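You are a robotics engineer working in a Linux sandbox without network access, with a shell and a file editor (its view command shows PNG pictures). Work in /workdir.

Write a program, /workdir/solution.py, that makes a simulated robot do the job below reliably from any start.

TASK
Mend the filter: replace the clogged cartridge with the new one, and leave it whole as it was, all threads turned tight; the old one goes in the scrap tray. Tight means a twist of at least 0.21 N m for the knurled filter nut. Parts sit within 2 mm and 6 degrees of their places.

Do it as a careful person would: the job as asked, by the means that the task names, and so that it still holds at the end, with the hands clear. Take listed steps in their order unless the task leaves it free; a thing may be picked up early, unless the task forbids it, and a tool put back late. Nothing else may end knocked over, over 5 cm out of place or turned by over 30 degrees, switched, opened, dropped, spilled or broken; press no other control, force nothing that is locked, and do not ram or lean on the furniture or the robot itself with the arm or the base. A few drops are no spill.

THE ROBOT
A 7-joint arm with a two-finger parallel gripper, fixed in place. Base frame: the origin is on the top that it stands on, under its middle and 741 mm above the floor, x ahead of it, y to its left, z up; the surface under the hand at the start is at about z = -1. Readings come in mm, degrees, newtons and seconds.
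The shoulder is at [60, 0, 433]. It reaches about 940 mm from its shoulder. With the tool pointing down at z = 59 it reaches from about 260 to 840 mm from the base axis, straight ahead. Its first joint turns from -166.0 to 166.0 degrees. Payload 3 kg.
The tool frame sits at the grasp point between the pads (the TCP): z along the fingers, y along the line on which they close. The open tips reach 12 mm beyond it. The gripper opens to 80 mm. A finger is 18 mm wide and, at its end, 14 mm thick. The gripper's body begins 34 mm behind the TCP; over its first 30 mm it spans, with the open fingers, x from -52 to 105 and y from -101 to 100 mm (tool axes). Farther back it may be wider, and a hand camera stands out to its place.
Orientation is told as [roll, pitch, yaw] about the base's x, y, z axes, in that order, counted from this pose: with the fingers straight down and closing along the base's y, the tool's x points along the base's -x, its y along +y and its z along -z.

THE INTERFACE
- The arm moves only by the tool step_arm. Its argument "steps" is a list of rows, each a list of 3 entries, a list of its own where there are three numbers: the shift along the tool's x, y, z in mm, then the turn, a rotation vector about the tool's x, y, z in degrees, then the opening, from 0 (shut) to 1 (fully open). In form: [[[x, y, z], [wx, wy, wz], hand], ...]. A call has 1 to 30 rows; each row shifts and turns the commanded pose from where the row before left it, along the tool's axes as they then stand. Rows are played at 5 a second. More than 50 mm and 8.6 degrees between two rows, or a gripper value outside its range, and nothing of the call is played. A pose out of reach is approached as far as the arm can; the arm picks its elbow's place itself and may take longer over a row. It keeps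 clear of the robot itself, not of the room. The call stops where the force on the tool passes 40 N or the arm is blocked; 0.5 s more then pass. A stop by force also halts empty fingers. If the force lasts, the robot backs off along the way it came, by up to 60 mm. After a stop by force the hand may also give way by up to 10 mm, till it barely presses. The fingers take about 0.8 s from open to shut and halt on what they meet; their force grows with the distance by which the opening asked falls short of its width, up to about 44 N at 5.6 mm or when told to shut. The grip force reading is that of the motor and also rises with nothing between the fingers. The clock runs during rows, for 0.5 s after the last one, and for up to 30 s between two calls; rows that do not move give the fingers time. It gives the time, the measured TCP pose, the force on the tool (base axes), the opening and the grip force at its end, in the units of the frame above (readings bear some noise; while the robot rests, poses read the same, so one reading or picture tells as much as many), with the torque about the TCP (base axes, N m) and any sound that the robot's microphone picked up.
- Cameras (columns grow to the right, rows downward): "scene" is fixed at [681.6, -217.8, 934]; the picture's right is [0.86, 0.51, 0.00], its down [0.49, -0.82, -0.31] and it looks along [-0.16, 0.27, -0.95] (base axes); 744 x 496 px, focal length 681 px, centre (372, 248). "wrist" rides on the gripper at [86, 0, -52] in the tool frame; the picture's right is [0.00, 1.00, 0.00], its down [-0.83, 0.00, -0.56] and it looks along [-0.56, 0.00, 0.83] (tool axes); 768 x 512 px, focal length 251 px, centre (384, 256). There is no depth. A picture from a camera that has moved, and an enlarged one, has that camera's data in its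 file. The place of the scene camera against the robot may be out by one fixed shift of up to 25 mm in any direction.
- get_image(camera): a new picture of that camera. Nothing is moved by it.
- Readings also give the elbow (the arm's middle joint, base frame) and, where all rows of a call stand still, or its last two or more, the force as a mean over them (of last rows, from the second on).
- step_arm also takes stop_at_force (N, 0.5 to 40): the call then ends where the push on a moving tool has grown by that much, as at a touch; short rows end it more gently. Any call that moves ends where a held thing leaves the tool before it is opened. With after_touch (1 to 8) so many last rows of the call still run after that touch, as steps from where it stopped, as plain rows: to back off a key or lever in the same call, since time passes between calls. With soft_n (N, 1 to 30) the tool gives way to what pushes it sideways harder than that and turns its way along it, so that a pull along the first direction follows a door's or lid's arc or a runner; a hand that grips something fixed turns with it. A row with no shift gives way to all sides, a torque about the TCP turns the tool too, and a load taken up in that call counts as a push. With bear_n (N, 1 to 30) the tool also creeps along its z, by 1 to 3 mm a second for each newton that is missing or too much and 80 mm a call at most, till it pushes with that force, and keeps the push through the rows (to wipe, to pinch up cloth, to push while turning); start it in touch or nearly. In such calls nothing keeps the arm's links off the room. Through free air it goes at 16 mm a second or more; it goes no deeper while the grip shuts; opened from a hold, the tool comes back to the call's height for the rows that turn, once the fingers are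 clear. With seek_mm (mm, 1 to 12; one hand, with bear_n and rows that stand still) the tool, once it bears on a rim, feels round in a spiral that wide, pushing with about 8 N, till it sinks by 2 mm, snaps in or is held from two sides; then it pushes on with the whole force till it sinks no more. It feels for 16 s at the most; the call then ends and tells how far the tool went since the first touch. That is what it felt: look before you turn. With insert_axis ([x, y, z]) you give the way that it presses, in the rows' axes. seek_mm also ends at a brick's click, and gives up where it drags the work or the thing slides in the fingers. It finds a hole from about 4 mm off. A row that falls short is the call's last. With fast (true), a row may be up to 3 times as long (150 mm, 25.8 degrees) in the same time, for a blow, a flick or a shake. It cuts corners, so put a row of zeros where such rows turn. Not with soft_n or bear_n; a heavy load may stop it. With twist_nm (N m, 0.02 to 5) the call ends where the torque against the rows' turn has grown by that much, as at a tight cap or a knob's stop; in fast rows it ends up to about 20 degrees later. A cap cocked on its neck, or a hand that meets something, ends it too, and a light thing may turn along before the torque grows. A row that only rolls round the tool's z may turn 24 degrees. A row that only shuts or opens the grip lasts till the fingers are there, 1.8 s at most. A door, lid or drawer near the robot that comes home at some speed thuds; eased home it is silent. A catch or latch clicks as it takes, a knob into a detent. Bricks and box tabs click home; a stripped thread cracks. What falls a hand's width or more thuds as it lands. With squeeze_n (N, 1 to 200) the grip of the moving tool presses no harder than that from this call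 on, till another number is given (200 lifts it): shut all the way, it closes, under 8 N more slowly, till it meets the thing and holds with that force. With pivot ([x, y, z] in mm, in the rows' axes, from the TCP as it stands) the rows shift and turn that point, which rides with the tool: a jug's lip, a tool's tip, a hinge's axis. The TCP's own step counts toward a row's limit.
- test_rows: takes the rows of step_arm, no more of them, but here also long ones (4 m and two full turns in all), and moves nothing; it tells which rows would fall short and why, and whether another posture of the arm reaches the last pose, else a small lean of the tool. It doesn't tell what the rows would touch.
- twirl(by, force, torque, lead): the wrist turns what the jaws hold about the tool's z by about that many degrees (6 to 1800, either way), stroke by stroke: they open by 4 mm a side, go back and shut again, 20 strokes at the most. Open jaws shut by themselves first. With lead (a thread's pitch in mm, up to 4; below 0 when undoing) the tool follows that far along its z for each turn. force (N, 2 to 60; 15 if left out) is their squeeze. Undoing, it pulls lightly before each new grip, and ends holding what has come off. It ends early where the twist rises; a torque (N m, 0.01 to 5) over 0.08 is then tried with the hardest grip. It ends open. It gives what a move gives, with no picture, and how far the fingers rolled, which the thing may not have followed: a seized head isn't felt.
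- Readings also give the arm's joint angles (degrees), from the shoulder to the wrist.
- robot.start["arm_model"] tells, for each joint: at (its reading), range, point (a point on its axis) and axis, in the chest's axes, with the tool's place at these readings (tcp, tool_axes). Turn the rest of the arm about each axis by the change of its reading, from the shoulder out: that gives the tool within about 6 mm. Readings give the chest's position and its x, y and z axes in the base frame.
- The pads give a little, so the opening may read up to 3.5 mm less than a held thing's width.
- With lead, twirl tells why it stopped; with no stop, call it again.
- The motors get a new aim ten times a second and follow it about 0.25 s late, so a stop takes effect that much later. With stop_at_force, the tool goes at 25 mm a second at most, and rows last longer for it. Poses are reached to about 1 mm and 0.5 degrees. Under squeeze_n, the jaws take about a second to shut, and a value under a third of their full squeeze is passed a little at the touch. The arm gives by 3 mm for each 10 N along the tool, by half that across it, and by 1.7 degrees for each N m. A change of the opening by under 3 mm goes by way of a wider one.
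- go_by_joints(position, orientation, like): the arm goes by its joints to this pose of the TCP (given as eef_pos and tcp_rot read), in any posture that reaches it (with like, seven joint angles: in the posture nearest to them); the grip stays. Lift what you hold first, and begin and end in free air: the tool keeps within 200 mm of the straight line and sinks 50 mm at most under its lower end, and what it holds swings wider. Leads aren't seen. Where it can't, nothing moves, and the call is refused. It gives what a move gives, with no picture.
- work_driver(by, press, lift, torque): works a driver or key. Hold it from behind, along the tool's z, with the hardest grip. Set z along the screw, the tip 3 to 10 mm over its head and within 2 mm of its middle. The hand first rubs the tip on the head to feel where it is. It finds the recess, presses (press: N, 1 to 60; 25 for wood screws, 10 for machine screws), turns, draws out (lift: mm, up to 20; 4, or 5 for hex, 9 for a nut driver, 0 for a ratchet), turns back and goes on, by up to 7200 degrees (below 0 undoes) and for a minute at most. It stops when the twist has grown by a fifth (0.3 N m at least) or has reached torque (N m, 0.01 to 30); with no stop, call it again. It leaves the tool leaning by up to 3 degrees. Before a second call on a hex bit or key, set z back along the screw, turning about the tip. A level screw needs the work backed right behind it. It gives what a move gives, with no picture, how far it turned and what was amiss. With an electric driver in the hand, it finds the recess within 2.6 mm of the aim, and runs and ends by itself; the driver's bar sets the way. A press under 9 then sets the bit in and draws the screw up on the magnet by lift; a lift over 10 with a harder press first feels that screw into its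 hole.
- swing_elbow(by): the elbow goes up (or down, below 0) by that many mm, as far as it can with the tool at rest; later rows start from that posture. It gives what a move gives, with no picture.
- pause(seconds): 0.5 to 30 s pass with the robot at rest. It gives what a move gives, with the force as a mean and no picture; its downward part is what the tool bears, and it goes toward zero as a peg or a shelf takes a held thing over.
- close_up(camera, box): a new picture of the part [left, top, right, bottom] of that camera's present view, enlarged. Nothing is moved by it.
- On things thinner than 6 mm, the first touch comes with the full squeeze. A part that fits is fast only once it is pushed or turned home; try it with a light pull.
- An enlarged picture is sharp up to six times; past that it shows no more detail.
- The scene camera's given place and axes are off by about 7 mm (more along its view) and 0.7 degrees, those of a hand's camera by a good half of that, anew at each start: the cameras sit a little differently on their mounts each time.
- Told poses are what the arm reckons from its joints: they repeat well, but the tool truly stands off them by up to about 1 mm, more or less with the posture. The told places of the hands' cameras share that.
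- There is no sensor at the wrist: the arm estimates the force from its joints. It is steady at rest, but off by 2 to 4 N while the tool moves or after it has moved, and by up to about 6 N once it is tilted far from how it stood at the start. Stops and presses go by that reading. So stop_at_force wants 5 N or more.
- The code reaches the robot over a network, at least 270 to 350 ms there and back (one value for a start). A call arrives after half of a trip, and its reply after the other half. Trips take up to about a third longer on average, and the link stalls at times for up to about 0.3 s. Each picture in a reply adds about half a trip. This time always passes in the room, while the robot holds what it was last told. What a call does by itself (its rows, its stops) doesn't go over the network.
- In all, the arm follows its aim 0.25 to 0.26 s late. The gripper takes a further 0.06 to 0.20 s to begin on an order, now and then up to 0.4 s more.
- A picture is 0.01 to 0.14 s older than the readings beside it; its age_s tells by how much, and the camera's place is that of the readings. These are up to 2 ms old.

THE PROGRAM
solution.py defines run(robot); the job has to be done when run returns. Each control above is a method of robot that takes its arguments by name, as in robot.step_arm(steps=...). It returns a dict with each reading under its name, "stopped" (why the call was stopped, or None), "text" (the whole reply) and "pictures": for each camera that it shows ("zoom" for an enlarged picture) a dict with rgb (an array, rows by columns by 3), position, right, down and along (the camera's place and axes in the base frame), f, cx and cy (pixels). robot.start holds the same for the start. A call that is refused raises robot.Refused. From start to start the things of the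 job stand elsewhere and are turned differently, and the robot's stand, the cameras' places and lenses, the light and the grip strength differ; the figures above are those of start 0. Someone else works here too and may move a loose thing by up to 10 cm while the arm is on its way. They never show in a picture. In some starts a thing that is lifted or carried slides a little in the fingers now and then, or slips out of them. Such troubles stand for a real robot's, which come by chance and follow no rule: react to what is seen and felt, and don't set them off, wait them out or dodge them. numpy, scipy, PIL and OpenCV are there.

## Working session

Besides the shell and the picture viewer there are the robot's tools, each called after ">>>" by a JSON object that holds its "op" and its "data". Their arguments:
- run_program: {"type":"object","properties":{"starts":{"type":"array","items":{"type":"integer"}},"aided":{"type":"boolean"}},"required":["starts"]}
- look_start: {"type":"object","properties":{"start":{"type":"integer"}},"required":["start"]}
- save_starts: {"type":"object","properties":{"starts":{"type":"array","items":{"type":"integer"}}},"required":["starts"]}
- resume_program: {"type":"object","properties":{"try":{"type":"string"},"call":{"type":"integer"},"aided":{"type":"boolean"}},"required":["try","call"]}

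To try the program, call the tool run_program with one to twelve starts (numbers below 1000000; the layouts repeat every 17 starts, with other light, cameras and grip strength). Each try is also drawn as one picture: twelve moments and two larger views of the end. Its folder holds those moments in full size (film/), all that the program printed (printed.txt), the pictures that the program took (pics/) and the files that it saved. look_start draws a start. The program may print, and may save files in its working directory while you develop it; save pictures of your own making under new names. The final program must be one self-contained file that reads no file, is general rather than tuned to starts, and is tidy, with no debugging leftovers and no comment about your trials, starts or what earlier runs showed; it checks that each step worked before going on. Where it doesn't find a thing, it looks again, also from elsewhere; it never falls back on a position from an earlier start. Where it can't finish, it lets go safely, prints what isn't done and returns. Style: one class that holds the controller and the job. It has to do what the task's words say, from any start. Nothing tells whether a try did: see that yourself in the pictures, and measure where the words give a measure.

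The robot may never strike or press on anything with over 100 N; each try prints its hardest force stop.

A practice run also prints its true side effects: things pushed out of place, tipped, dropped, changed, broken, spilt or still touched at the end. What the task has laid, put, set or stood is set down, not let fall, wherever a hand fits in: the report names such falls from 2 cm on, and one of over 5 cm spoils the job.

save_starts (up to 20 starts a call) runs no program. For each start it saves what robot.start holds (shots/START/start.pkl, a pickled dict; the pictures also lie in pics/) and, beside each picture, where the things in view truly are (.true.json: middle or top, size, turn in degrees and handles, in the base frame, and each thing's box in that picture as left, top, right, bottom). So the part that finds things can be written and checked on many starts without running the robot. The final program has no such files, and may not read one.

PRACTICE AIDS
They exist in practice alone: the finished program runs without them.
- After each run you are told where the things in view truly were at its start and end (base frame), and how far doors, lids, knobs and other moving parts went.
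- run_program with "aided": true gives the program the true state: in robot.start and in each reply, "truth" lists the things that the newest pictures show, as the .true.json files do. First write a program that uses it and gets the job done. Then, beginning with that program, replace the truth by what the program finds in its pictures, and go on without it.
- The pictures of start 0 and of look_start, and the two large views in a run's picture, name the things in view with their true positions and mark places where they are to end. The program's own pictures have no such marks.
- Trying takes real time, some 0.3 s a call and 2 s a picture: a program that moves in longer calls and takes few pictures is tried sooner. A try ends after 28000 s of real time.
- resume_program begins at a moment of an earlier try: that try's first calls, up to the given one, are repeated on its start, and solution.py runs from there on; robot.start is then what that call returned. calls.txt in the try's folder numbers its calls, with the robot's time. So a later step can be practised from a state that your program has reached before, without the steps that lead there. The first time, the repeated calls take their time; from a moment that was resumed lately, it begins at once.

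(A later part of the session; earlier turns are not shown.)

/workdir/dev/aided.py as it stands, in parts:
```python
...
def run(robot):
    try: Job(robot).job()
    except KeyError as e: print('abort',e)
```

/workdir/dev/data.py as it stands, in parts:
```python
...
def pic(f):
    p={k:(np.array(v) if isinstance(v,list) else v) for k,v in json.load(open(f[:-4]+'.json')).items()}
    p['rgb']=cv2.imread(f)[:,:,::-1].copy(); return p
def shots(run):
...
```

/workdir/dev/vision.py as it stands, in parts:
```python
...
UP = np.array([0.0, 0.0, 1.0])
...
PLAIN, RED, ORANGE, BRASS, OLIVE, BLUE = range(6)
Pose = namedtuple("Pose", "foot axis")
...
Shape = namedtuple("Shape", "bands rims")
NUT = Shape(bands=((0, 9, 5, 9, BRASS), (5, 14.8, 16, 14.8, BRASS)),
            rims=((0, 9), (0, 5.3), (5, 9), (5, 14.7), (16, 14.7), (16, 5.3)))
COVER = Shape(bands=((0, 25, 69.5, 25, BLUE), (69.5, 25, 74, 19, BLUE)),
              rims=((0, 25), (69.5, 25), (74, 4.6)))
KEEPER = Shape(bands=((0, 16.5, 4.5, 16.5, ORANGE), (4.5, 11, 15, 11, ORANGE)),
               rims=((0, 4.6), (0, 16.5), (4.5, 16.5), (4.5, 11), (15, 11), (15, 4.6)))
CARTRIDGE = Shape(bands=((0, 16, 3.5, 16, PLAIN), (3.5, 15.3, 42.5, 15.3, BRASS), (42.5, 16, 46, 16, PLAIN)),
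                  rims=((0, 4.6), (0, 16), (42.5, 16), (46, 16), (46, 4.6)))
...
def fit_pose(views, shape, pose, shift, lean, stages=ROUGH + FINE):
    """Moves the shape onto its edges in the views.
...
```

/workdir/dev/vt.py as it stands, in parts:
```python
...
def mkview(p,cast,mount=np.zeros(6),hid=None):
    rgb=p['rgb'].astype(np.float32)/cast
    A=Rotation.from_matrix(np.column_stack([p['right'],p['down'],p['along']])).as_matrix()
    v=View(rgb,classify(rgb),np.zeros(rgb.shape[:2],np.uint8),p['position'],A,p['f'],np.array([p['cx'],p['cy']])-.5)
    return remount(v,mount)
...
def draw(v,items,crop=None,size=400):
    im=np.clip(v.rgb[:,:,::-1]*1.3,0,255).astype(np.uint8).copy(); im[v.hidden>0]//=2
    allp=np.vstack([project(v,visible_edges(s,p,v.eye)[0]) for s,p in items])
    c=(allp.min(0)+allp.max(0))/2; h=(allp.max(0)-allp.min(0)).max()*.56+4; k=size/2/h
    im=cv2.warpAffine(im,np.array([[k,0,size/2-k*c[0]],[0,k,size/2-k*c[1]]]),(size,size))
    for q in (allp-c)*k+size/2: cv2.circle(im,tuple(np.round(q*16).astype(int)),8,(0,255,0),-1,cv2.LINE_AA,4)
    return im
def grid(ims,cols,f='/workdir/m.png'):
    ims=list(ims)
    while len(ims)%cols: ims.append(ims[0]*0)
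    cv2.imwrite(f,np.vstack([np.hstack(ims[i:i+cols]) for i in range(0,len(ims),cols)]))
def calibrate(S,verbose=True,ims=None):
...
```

```bash
cd /workdir && cat dev/vision.py && cat dev/vt.py && cat dev/data.py && cat dev/logwrap.py && cat mont.py
```

```text
from collections import namedtuple

import cv2
import numpy as np
from scipy import ndimage
from scipy.optimize import least_squares
from scipy.spatial.transform import Rotation

UP = np.array([0.0, 0.0, 1.0])
TABLE_Z = -1.0

PLAIN, RED, ORANGE, BRASS, OLIVE, BLUE = range(6)

Pose = namedtuple("Pose", "foot axis")
View = namedtuple("View", "rgb colours hidden eye axes f centre")
Shape = namedtuple("Shape", "bands rims")

NUT = Shape(bands=((0, 9, 5, 9, BRASS), (5, 14.8, 16, 14.8, BRASS)),
            rims=((0, 9), (0, 5.3), (5, 9), (5, 14.7), (16, 14.7), (16, 5.3)))
COVER = Shape(bands=((0, 25, 69.5, 25, BLUE), (69.5, 25, 74, 19, BLUE)),
              rims=((0, 25), (69.5, 25), (74, 4.6)))
KEEPER = Shape(bands=((0, 16.5, 4.5, 16.5, ORANGE), (4.5, 11, 15, 11, ORANGE)),
               rims=((0, 4.6), (0, 16.5), (4.5, 16.5), (4.5, 11), (15, 11), (15, 4.6)))
CARTRIDGE = Shape(bands=((0, 16, 3.5, 16, PLAIN), (3.5, 15.3, 42.5, 15.3, BRASS), (42.5, 16, 46, 16, PLAIN)),
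                  rims=((0, 4.6), (0, 16), (42.5, 16), (46, 16), (46, 4.6)))


def stacked(*levels):
    """One shape made of several, given as (shape, height of its foot)."""
    return Shape(tuple((z + h0, r0, z + h1, r1, colour) for shape, z in levels
                       for h0, r0, h1, r1, colour in shape.bands),
                 tuple((z + h, r) for shape, z in levels for h, r in shape.rims))


def unit(vectors):
    return vectors / np.maximum(np.linalg.norm(vectors, axis=-1, keepdims=True), 1e-9)


def frame_about(axis):
    """Right-handed axes (as columns) whose third is the given one."""
    first = unit(np.cross([0.0, 1.0, 0.0] if abs(axis[1]) < 0.9 else [1.0, 0.0, 0.0], axis))
    return np.column_stack([first, np.cross(axis, first), axis])


def circle(height, radius, count):
    angles = np.linspace(0, 2 * np.pi, count, endpoint=False)
    return np.column_stack([radius * np.cos(angles), radius * np.sin(angles), np.full(count, height)])


def length_of(shape):
    return shape.bands[-1][2]


def radius_of(shape):
    return max(band[1] for band in shape.bands)


def middle_of(shape, pose):
    return pose.foot + pose.axis * length_of(shape) / 2


def colour_cast(rgb):
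    """The tint of the bright, nearly grey surfaces of a picture."""
    pixels = rgb[::4, ::4].reshape(-1, 3).astype(np.float32) + 1
    pixels = pixels[(pixels.min(1) > 0.62 * pixels.max(1)) & (pixels.max(1) < 245)]
    pixels = pixels[pixels.sum(1) >= np.median(pixels.sum(1))]
    return np.median(pixels / pixels.mean(1, keepdims=True), axis=0)


def classify(rgb):
    """The colour class of each pixel of a white-balanced picture."""
    hue, saturation, value = cv2.split(cv2.cvtColor(cv2.GaussianBlur(rgb, (0, 0), 0.8), cv2.COLOR_RGB2HSV))
    chroma = saturation * value
    vivid = (saturation > 0.36) & (chroma > 7)
    colours = np.zeros(hue.shape, np.uint8)
    colours[(hue > 44) & (hue < 85) & (saturation > 0.17) & (chroma > 3) & (value < 150)] = OLIVE
    colours[vivid & ((hue > 340) | (hue <= 10.5))] = RED
    colours[vivid & (hue > 10.5) & (hue <= 25)] = ORANGE
    colours[vivid & (hue > 25) & (hue <= 44)] = BRASS
    colours[(hue > 195) & (hue < 235) & (saturation > 0.27) & (chroma > 6)] = BLUE
    return colours


def project(view, points):
    local = (np.asarray(points) - view.eye) @ view.axes
    return view.centre + view.f * local[..., :2] / np.maximum(local[..., 2:], 5.0)


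def rays(view, pixels):
    flat = (np.asarray(pixels) - view.centre) / view.f
    return unit(np.concatenate([flat, np.ones_like(flat[..., :1])], axis=-1) @ view.axes.T)


def at_height(view, pixels, z):
    """Where the lines of sight through these pixels come down to height z."""
    sight = rays(view, pixels)
    return view.eye + sight * (z - view.eye[2]) / np.minimum(sight[..., 2:], -0.01)


def sample(image, pixels, interpolation=cv2.INTER_NEAREST, outside=0):
    return cv2.remap(image, pixels.astype(np.float32), None, interpolation, borderValue=outside)


def fill_hull(image, pixels, value):
    corners = np.round(np.clip(pixels, -4000, 4000) * 16).astype(np.int32)
    cv2.fillConvexPoly(image, cv2.convexHull(corners), int(value), shift=4)


def paint(view, shape, pose):
    """The colour classes that the shape would give the picture."""
    image = np.zeros_like(view.colours)
    frame = frame_about(pose.axis)
    eye_height = (view.eye - pose.foot) @ pose.axis
    for h0, r0, h1, r1, colour in sorted(shape.bands, key=lambda b: min(eye_height - b[0], b[2] - eye_height)):
        ends = np.vstack([circle(h0, r0, 40), circle(h1, r1, 40)])
        fill_hull(image, project(view, pose.foot + ends @ frame.T), colour)
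    return image


def visible_edges(shape, pose, eye):
    """Points on the rims and flanks of the shape that the eye can see, and the edges' directions there."""
    frame = frame_about(pose.axis)
    eye = (eye - pose.foot) @ frame
    points = [circle(h, r, int(24 + 3 * r)) for h, r in shape.rims]
    tangents = [np.cross(UP, rim) for rim in points]
    bearing, distance = np.arctan2(eye[1], eye[0]), np.hypot(eye[0], eye[1])
    for h0, r0, h1, r1, _ in shape.bands:
        if r0 == r1 and distance > r0 + 1:
            heights = np.arange(h0 + 0.6, h1, 1.2)
            for angle in bearing + np.array([-1, 1]) * np.arccos(r0 / distance):
                points.append(np.outer(heights, UP) + [r0 * np.cos(angle), r0 * np.sin(angle), 0])
                tangents.append(np.tile(UP, (len(heights), 1)))
    points, tangents = np.vstack(points), unit(np.vstack(tangents))
    way = points[:, None] + np.geomspace(0.7, 110, 26)[:, None] * unit(eye - points)[:, None]
    profile = np.array(shape.bands)[:, :4].reshape(-1, 2)
    solid = np.interp(way[..., 2], profile[:, 0], profile[:, 1], left=0, right=0)
    seen = (np.hypot(way[..., 0], way[..., 1]) > solid - 0.15).all(axis=1)
    return pose.foot + points[seen] @ frame.T, tangents[seen] @ frame.T


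def match_edges(view, shape, pose, reach, by_colour):
    """Looks up to `reach` mm across each edge of the shape for its counterpart in the picture.

    Gives the edge points, the normals of the planes of sight in which they were found, how far they lie off
    these planes, and how clear each find is (0 to 1).
    """
    points, tangents = visible_edges(shape, pose, view.eye)
    pixels = project(view, points)
    across = unit(project(view, points + 0.1 * tangents) - pixels)[:, ::-1] * [1, -1]
    scale = view.f / max((middle_of(shape, pose) - view.eye) @ view.axes[:, 2], 30)
    span = max(reach * scale, 1.5)
    offsets = np.arange(-np.ceil(span) - 3, np.ceil(span) + 3.1, 1.0 if by_colour else 0.5)
    lines = pixels[:, None] + offsets[:, None] * across[:, None]
    usable = sample(view.hidden, pixels[:, None], outside=1)[:, 0] == 0
    if by_colour:
        sides = sample(paint(view, shape, pose), pixels[:, None] + np.array([[-1.6], [1.6]]) * across[:, None])
        before, after = sides[:, :1], sides[:, 1:]
        usable &= sides[:, 0] != sides[:, 1]
        found = sample(view.colours, lines)
        step = ((found == after) & (after != PLAIN)).astype(float) - ((found == before) & (before != PLAIN))
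        width = max(1.0, 0.6 * scale)
        strength = 2.5 * width * ndimage.gaussian_filter1d(step, width, axis=1, order=1, mode="nearest") - 0.3
    else:
        slope = ndimage.gaussian_filter1d(sample(view.rgb, lines, cv2.INTER_LINEAR), 1.8, axis=1, order=1,
                                          mode="nearest")
        strength = np.linalg.norm(slope, axis=2) / 3 - 0.25
    best = 1 + np.argmax((strength * np.exp(-(offsets / span) ** 2))[:, 1:-1], axis=1)
    low, peak, high = (strength[np.arange(len(best)), best + k] for k in (-1, 0, 1))
    shift = np.clip((high - low) / np.maximum(2 * (2 * peak - low - high), 1e-6), -1, 1)
    pixels = pixels + (offsets[best] + shift * (offsets[1] - offsets[0]))[:, None] * across
    normals = unit(np.cross(rays(view, pixels), tangents))
    errors = ((points - view.eye) * normals).sum(axis=1)
    return points[usable], normals[usable], errors[usable], np.clip(peak, 0, 1)[usable]


ROUGH = ((8, True), (5, True), (3, True))
FINE = ((1.2, False), (0.8, False), (0.5, False), (0.5, False))


def fit_pose(views, shape, pose, shift, lean, stages=ROUGH + FINE):
    """Moves the shape onto its edges in the views.

    `shift` (mm) and `lean` (degrees) tell how uncertain the given pose is, along and about the base's axes.
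    """
    stiffness = 1 / np.concatenate([np.broadcast_to(shift, 3), np.radians(np.broadcast_to(lean, 3))]) ** 2
    total = np.zeros(6)
    for reach, by_colour in stages:
        middle = middle_of(shape, pose)
        matches = [match_edges(view, shape, pose, reach, by_colour) for view in views]
        points, normals, errors, clarity = map(np.concatenate, zip(*matches))
        jacobian = np.hstack([normals, np.cross(points - middle, normals)])
        step = np.zeros(6)
        for tolerance in reach * np.array([0.8, 0.5, 0.3, 0.25, 0.25]):
            weights = clarity / (1 + ((errors + jacobian @ step) / tolerance) ** 2) / reach
            step = np.linalg.solve(jacobian.T * weights @ jacobian + np.diag(stiffness),
                                   -jacobian.T @ (weights * errors) - stiffness * total)
        total += step
        axis = Rotation.from_rotvec(step[3:]).apply(pose.axis)
        pose = Pose(middle + step[:3] - axis * length_of(shape) / 2, axis)
    return pose


def colour_match(view, shape, pose):
    """1 where the shape's colours fill its outline and end there; 0 or less where they don't, or it is out of view."""
    painted = paint(view, shape, pose)
    clear = view.hidden == 0
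    inside = (painted != PLAIN) & clear
    if inside.sum() < 12:
        return 0.0
    size = 2 * int(1.5 + 0.06 * np.sqrt(inside.sum())) + 1
    grown = cv2.dilate(painted, np.ones((size, size), np.uint8))
    border = (grown != painted) & clear
    spill = (view.colours == grown)[border].sum() / max(border.sum(), 1)
    return (view.colours == painted)[inside].mean() - spill


def edge_match(view, shape, pose):
    """The share of the shape's edges that the picture shows where they should be."""
    _, _, errors, clarity = match_edges(view, shape, pose, 1.0, False)
    tolerance = max(0.3, 0.6 * np.linalg.norm(pose.foot - view.eye) / view.f)
    return ((np.abs(errors) < tolerance) & (clarity > 0.15)).sum() / max(len(errors), 60)
from data import *
from vision import *
def mkview(p,cast,mount=np.zeros(6),hid=None):
    rgb=p['rgb'].astype(np.float32)/cast
    A=Rotation.from_matrix(np.column_stack([p['right'],p['down'],p['along']])).as_matrix()
    v=View(rgb,classify(rgb),np.zeros(rgb.shape[:2],np.uint8),p['position'],A,p['f'],np.array([p['cx'],p['cy']])-.5)
    return remount(v,mount)
def remount(v,m): return v._replace(eye=v.eye+v.axes@m[:3],axes=v.axes@Rotation.from_rotvec(m[3:],degrees=True).as_matrix())
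def tool(r): return np.array(r['eef_pos']),Rotation.from_euler('xyz',r['tcp_rot'],degrees=True).as_matrix()@np.diag([-1,1,-1.])
def hide(v,r):
    P,R=tool(r); w=r['width']/2
    for s in (-1,1):
        fill_hull(v.hidden,project(v,P+np.array([[x,s*y,z] for x in(-10,10) for y in (w-.5,w+16) for z in (-10,13)])@R.T),1)
    return v
def draw(v,items,crop=None,size=400):
    im=np.clip(v.rgb[:,:,::-1]*1.3,0,255).astype(np.uint8).copy(); im[v.hidden>0]//=2
    allp=np.vstack([project(v,visible_edges(s,p,v.eye)[0]) for s,p in items])
    c=(allp.min(0)+allp.max(0))/2; h=(allp.max(0)-allp.min(0)).max()*.56+4; k=size/2/h
    im=cv2.warpAffine(im,np.array([[k,0,size/2-k*c[0]],[0,k,size/2-k*c[1]]]),(size,size))
    for q in (allp-c)*k+size/2: cv2.circle(im,tuple(np.round(q*16).astype(int)),8,(0,255,0),-1,cv2.LINE_AA,4)
    return im
def grid(ims,cols,f='/workdir/m.png'):
    ims=list(ims)
    while len(ims)%cols: ims.append(ims[0]*0)
    cv2.imwrite(f,np.vstack([np.hstack(ims[i:i+cols]) for i in range(0,len(ims),cols)]))
def calibrate(S,verbose=True,ims=None):
    cast=colour_cast(pic(S[2]['file'])['rgb']); Z=[x for x in S if x['cam']=='zoom'][:6]
    sh=stacked((COVER,0),(NUT,74)); V=[mkview(pic(x['file']),cast) for x in Z]
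    tr=np.array(S[2]['T']['cover']['centre'])-[0,0,37]
    x=np.r_[np.zeros(6),tr[:2]]
    for it in range(2):
        obs=[];ps=[]
        for v0 in V:
            v=remount(v0,x[:6]); p=Pose(np.r_[x[6:],24],UP)
            if it==0: p=fit_pose([v],sh,p,30,.01,((20,True),(14,True))+ROUGH)
            p=fit_pose([v],sh,p,20,1); ps.append((v,p))
            obs.append(((p.foot+80*p.axis-v.eye)@v.axes,p.axis@v.axes))
        def res(x):
            o=[]
            for v0,(a,b) in zip(V,obs):
                v=remount(v0,x[:6]); o.append(np.r_[(v.eye+v.axes@a-np.r_[x[6:],104]),np.degrees((v.axes@b)[:2])])
            return np.array(o)
        x=least_squares(lambda x:np.r_[(res(x)/.3).ravel(),x[:3]/10,x[3:6]/.5],x).x
    if verbose:
        print(x,'truth',tr); print(np.c_[res(x),[[colour_match(v,sh,p),edge_match(v,sh,p)] for v,p in ps]])
    if ims is not None: ims+=[draw(v,[(sh,p)],size=600) for v,p in (ps[0],ps[1],ps[3])]
    return cast,x,ps
if __name__=='__main__':
    ims=[]
    for s in (0,8,9): calibrate(shots(f'009_start{s}'),ims=ims)
    grid(ims[:6],3)
import json,glob,cv2,numpy as np,os
np.set_printoptions(precision=2,suppress=True,linewidth=200)
NAMES={'nut':'knurled filter nut','cover':'filter cover','keeper':'cartridge keeper','old':'clogged cartridge','new':'new cartridge','tray':'scrap tray','leaflet':'filter leaflet','rcloth':'red cloth','bcloth':'blue cloth'}
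INV={v:k for k,v in NAMES.items()}
def pic(f):
    p={k:(np.array(v) if isinstance(v,list) else v) for k,v in json.load(open(f[:-4]+'.json')).items()}
    p['rgb']=cv2.imread(f)[:,:,::-1].copy(); return p
def shots(run):
    L=json.load(open(f'/workdir/runs/{run}/log.json')); fs=sorted(glob.glob(f'/workdir/runs/{run}/pics/*.png'),key=lambda f:(int(os.path.basename(f).split('_')[0]),f))
    out=[];T={};i=0;r=None
    for e in L:
        for t in e.get('truth') or []: T[INV[t['name']]]=t
        if 'eef_pos' in e: r=e
        for c in sorted(e['pics']):
            assert c in fs[i],(c,fs[i])
            out.append(dict(file=fs[i],cam=c,T=dict(T),r=r,stack=e['stack'],n=e['n'],args=e['args'])); i+=1
    return out


# ---- development logger
import json as _json
class _Log:
    def __init__(s, robot):
        s._r = robot; s.start = robot.start; s.Refused = robot.Refused; s.log = []; s.n = 0
        s._add('start', {}, robot.start)
    def _add(s, name, k, r):
        e = {a: b for a, b in r.items() if a not in ('pictures', 'text', 'arm_model', 'chest axes', 'chest position')}
        if e.get('truth'): e['truth'] = [t for t in e['truth'] if 'centre' in t]
        import inspect
        e.update(n=s.n, call=name, args={a: b for a, b in k.items() if a != 'steps'}, rows=len(k.get('steps', [])), pics=list(r.get('pictures', {})),
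                 stack=[f.function for f in inspect.stack(0)[2:9] if 'solution' in f.filename])
        s.log.append(e); s.n += 1
    def __getattr__(s, name):
        def f(**k):
            r = getattr(s._r, name)(**k); s._add(name, k, r); return r
        return f
_run = run
def run(robot):
    L = _Log(robot)
    try: _run(L)
    finally: _json.dump(L.log, open('log.json', 'w'), default=lambda o: o.tolist())
import sys,cv2,numpy as np
out=sys.argv[1]; cols=int(sys.argv[2]); w=int(sys.argv[3]); h=w*2//3
ims=[]
for f in sys.argv[4:]:
    im=cv2.imread(f); s=min(w/im.shape[1],h/im.shape[0]); im=cv2.resize(im,None,fx=s,fy=s,interpolation=cv2.INTER_AREA)
    c=np.zeros((h,w,3),np.uint8); c[:im.shape[0],:im.shape[1]]=im[:h,:w]
    cv2.putText(c,'/'.join([p for p in f.split('/') if p not in('runs','pics')])[-40:],(3,12),0,.4,(0,255,255),1); ims.append(c)
while len(ims)%cols: ims.append(ims[0]*0)
cv2.imwrite(out,np.vstack([np.hstack(ims[i:i+cols]) for i in range(0,len(ims),cols)]))
```

View /workdir/start0/pics/000_scene.png

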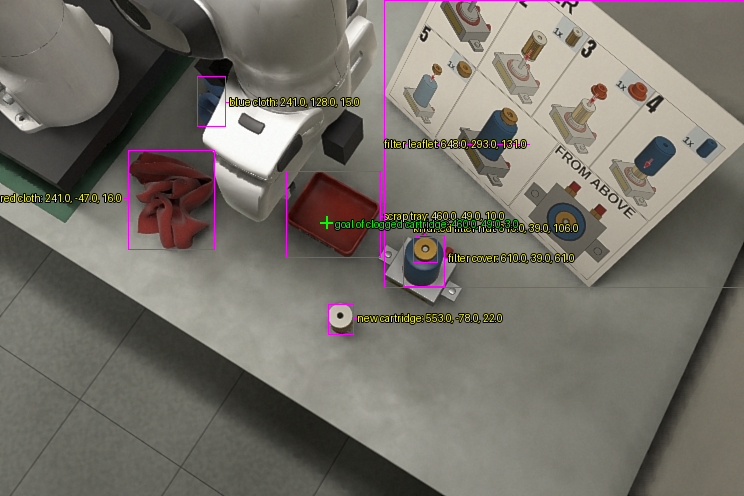

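```bash
cd /workdir && ls shots/0 shots/0/pics; python3 mont.py m.png 4 480 $(for i in $(seq 0 16); do ls shots/$i/pics/*wrist.png; done)
```

```text
shots/0:
pics
start.pkl

shots/0/pics:
000_scene.json
000_scene.png
000_scene.true.json
000_wrist.json
000_wrist.png
000_wrist.true.json
```

View /workdir/m.png

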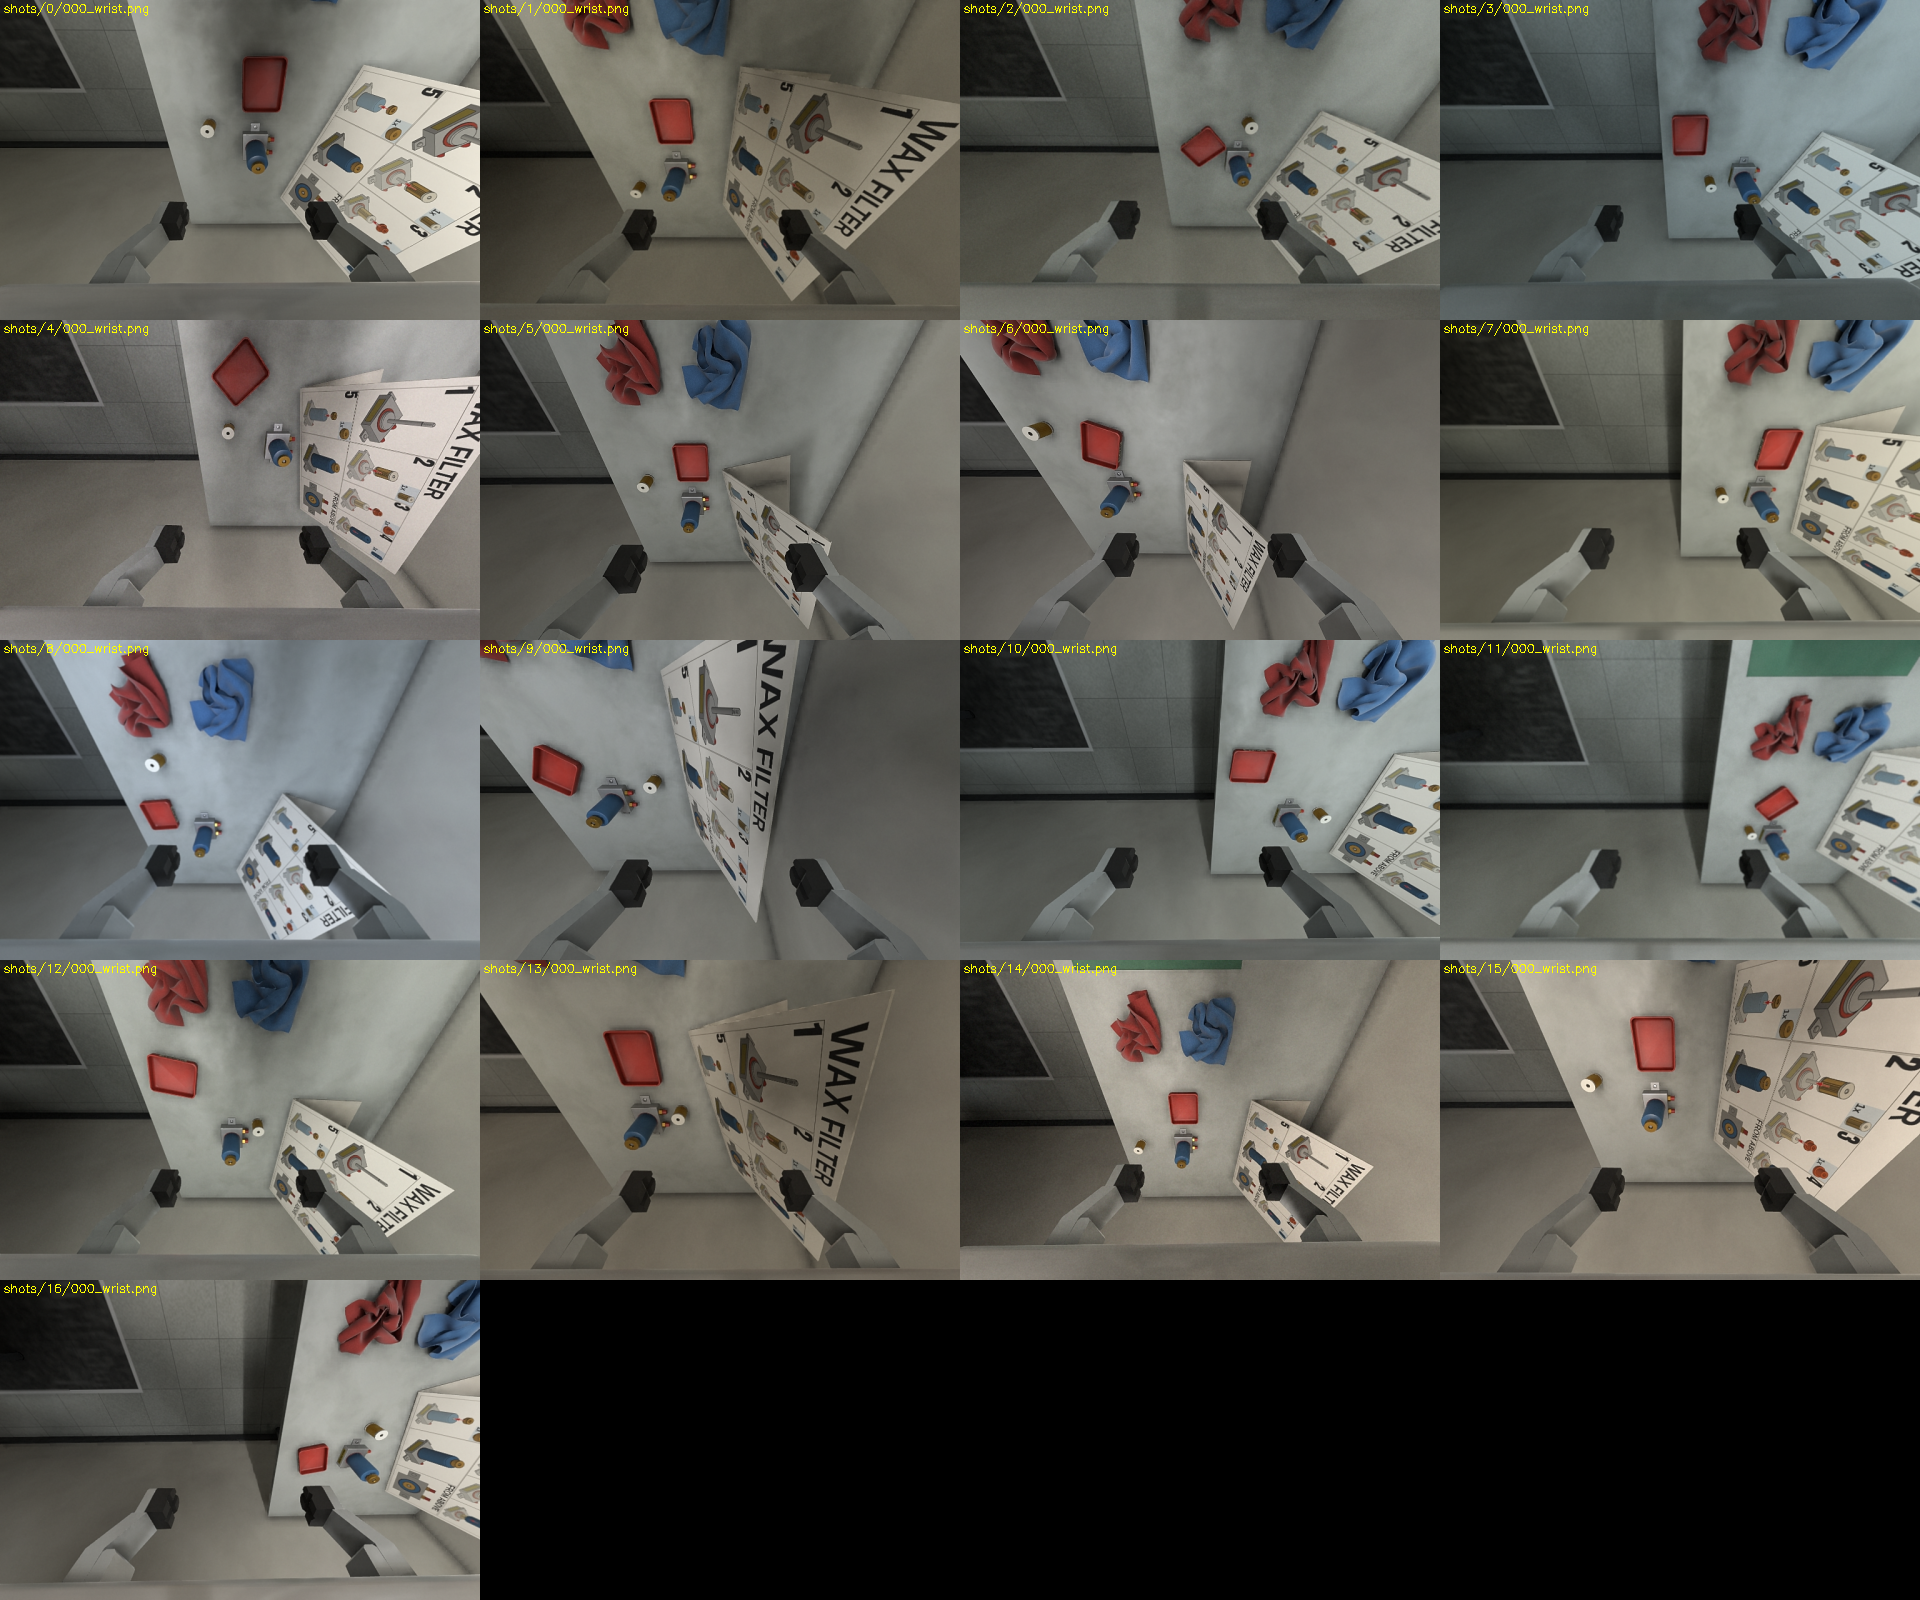

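```bash
cd /workdir/dev && python3 -c "
from data import *
S=shots('009_start8')
for i,x in enumerate(S): print(i,os.path.basename(x['file']),x['stack'][:3],x['r']['eef_pos'],round(x['r']['tcp_rot'][2]),x['r']['width'])
import subprocess
subprocess.run(['python3','../mont.py','../m.png','6','330']+[x['file'] for x in S if x['cam']=='zoom'])
"
```

```text
0 000_scene.png ['run'] [461.9, 107.5, 345.1] 0 80.0
1 000_wrist.png ['run'] [461.9, 107.5, 345.1] 0 80.0
2 002_wrist.png ['img', 'job', 'run'] [589.4, -81.1, 320.5] 0 80.0
3 005_wrist.png ['img', 'job', 'run'] [659.3, 10.1, 319.8] 0 80.0
4 007_wrist.png ['img', 'job', 'run'] [759.8, -10.4, 230.2] 0 80.0
5 008_zoom.png ['zoom', 'job', 'run'] [759.8, -10.4, 230.2] 0 80.0
6 011_wrist.png ['img', 'job', 'run'] [759.9, -70.0, 150.0] 0 80.0
7 012_zoom.png ['zoom', 'job', 'run'] [759.9, -70.0, 150.0] 0 80.0
8 014_wrist.png ['img', 'job', 'run'] [759.6, -9.9, 134.5] -100 80.0
9 015_zoom.png ['zoom', 'job', 'run'] [759.6, -9.9, 134.5] -100 80.0
10 018_wrist.png ['img', 'job', 'run'] [759.6, -10.3, 134.4] 0 80.0
11 019_zoom.png ['zoom', 'job', 'run'] [759.6, -10.3, 134.4] 0 80.0
12 022_wrist.png ['img', 'job', 'run'] [759.9, -10.3, 134.6] 90 80.0
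13 023_zoom.png ['zoom', 'job', 'run'] [759.9, -10.3, 134.6] 90 80.0
14 025_wrist.png ['img', 'job', 'run'] [759.3, -10.1, 134.3] -180 80.0
15 026_zoom.png ['zoom', 'job', 'run'] [759.3, -10.1, 134.3] -180 80.0
16 030_scene.png ['img', 'job', 'run'] [759.1, -9.8, 134.1] -90 44.1
17 032_zoom.png ['job', 'run', 'run'] [760.1, -10.0, 134.4] 0 44.1
18 117_wrist.png ['img', 'park', 'do'] [620.4, -11.3, 143.7] 1 28.7
19 118_zoom.png ['zoom', 'park', 'do'] [620.4, -11.3, 143.7] 1 28.7
20 125_zoom.png ['zoom', 'pull', 'do'] [759.9, -9.7, 149.3] 1 71.6
21 131_wrist.png ['img', 'park', 'do'] [648.9, 108.4, 187.4] 1 49.9
22 132_zoom.png ['zoom', 'park', 'do'] [648.9, 108.4, 187.4] 1 49.9
23 139_zoom.png ['zoom', 'pull', 'do'] [759.3, -9.6, 148.8] 1 43.8
24 145_wrist.png ['img', 'park', 'do'] [543.7, 62.6, 142.0] 1 21.2
25 146_zoom.png ['zoom', 'park', 'do'] [543.7, 62.6, 142.0] 1 21.2
26 153_zoom.png ['zoom', 'pull', 'do'] [760.3, -10.2, 149.0] 1 50.2
27 159_wrist.png ['img', 'park', 'do'] [701.5, -146.9, 171.3] 1 31.0
28 160_zoom.png ['zoom', 'park', 'do'] [701.5, -146.9, 171.3] 1 31.0
29 167_wrist.png ['img', 'pick', 'do'] [520.8, -102.9, 150.3] 1 80.0
30 169_zoom.png ['zoom', 'pick', 'do'] [521.1, -102.7, 81.2] 1 49.9
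31 175_zoom.png ['zoom', 'fit', 'do'] [785.2, -8.5, 174.4] 1 31.0
32 177_zoom.png ['zoom', 'fit', 'do'] [760.3, -8.9, 163.9] 1 31.0
33 185_zoom.png ['zoom', 'fit', 'do'] [761.7, -11.8, 149.7] 1 50.2
34 187_wrist.png ['img', 'pick', 'do'] [545.4, 64.0, 151.6] 0 80.0
35 189_zoom.png ['zoom', 'pick', 'do'] [545.3, 64.0, 50.7] 0 44.1
36 195_zoom.png ['zoom', 'fit', 'do'] [785.1, -11.4, 144.6] 0 20.9
37 197_zoom.png ['zoom', 'fit', 'do'] [760.4, -11.1, 134.0] 0 20.9
38 202_zoom.png ['zoom', 'fit', 'do'] [760.5, -12.2, 149.9] 0 44.1
39 204_wrist.png ['img', 'pick', 'do'] [649.8, 108.8, 150.6] 0 80.0
40 207_zoom.png ['zoom', 'pick', 'do'] [650.0, 109.0, 96.3] 0 71.9
41 212_zoom.png ['zoom', 'fit', 'do'] [785.1, -11.7, 189.8] 0 49.6
42 214_zoom.png ['zoom', 'fit', 'do'] [760.4, -11.1, 178.2] 0 49.6
43 221_zoom.png ['zoom', 'fit', 'do'] [760.3, -12.1, 149.0] 0 71.6
44 223_wrist.png ['img', 'pick', 'do'] [620.5, -11.1, 150.5] 0 79.8
45 225_zoom.png ['zoom', 'pick', 'do'] [620.3, -10.6, 49.0] 0 47.6
46 231_zoom.png ['zoom', 'fit', 'do'] [785.5, -11.0, 142.1] 0 28.7
47 233_zoom.png ['zoom', 'fit', 'do'] [760.4, -11.6, 131.9] 0 28.7
48 244_zoom.png ['zoom', 'job', 'run'] [760.1, -10.7, 120.7] 126 42.6
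49 261_zoom.png ['zoom', 'job', 'run'] [760.4, -10.8, 118.0] 125 42.3
50 279_zoom.png ['zoom', 'job', 'run'] [760.0, -10.7, 114.8] 125 42.6
51 296_zoom.png ['zoom', 'job', 'run'] [759.9, -10.7, 112.6] 126 42.3
52 312_zoom.png ['zoom', 'job', 'run'] [759.8, -11.4, 140.3] -44 50.2
```

View /workdir/m.png

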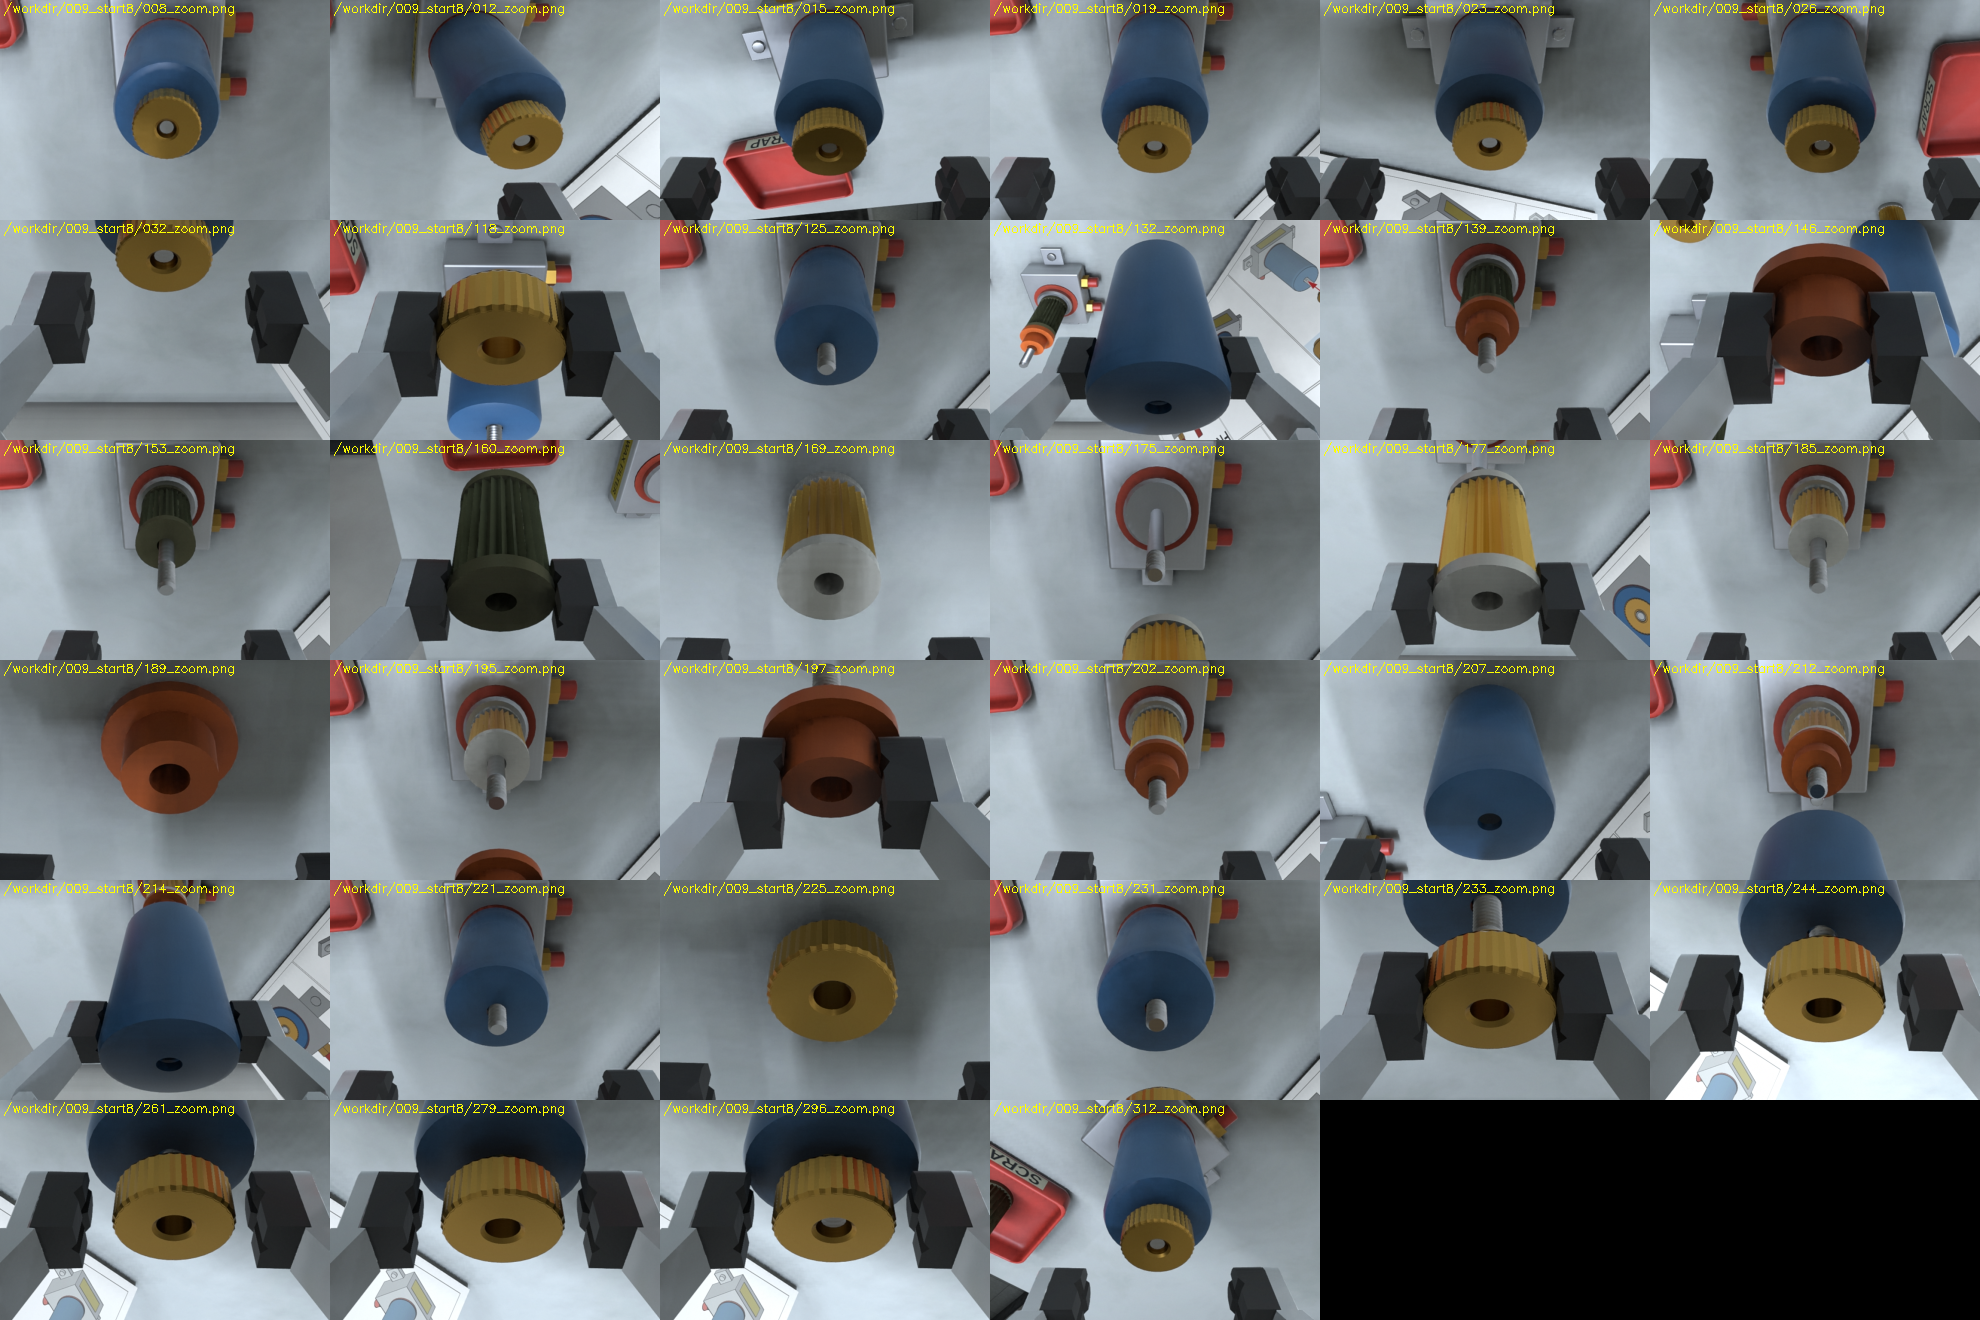

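```bash
cd /workdir/dev && cat > t4.py <<'E'
from vt import *
import pickle
H={'nut':16,'cover':74,'keeper':15,'old':46,'new':46}
OLD=Shape(((0,16,3.5,16,OLIVE),(3.5,15.3,42.5,15.3,OLIVE),(42.5,16,46,16,OLIVE)),CARTRIDGE.rims)
SH={'nut':NUT,'cover':COVER,'keeper':KEEPER,'new':CARTRIDGE,'old':OLD}
C={}
for s in (0,2,4,5,8,9,13,14):
    cast,x,_=calibrate(shots(f'009_start{s}'),False); C[s]=(cast,x)
pickle.dump(C,open('cal.pkl','wb'))
ims=[]
for n in ('nut','cover','keeper','new'):
  for s in (8,13,0):
    S=shots(f'009_start{s}'); cast,x=C[s]
    for e in S:
        if e['cam']=='zoom' and e['stack'][1]=='pick' and np.linalg.norm(np.array(e['T'][n]['centre'][:2])-e['r']['eef_pos'][:2])<5:
            v=mkview(pic(e['file']),cast,x[:6]); p=Pose(np.array(e['T'][n]['centre'])-[0,0,H[n]/2],UP)
            q=fit_pose([v],SH[n],p,[10,10,.01],.01); print(n,s,q.foot-p.foot); ims.append(draw(v,[(SH[n],q)],size=480)); break
grid(ims,3)
E
python3 t4.py
```

```text
nut 8 [-1.92  0.13 -0.  ]
nut 13 [ 0.39  0.44 -0.  ]
nut 0 [ 0.07  1.29 -0.  ]
cover 8 [ 2.84  0.32 -0.  ]
cover 13 [ 0.42 -0.21 -0.  ]
cover 0 [-0.22  2.11  0.  ]
keeper 8 [-1.08 -0.36  0.  ]Traceback (most recent call last):
  File "/workdir/dev/t4.py", line 15, in <module>
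    if e['cam']=='zoom' and e['stack'][1]=='pick' and np.linalg.norm(np.array(e['T'][n]['centre'][:2])-e['r']['eef_pos'][:2])<5:
                                                                              ~~~~~~^^^
KeyError: 'keeper'
```

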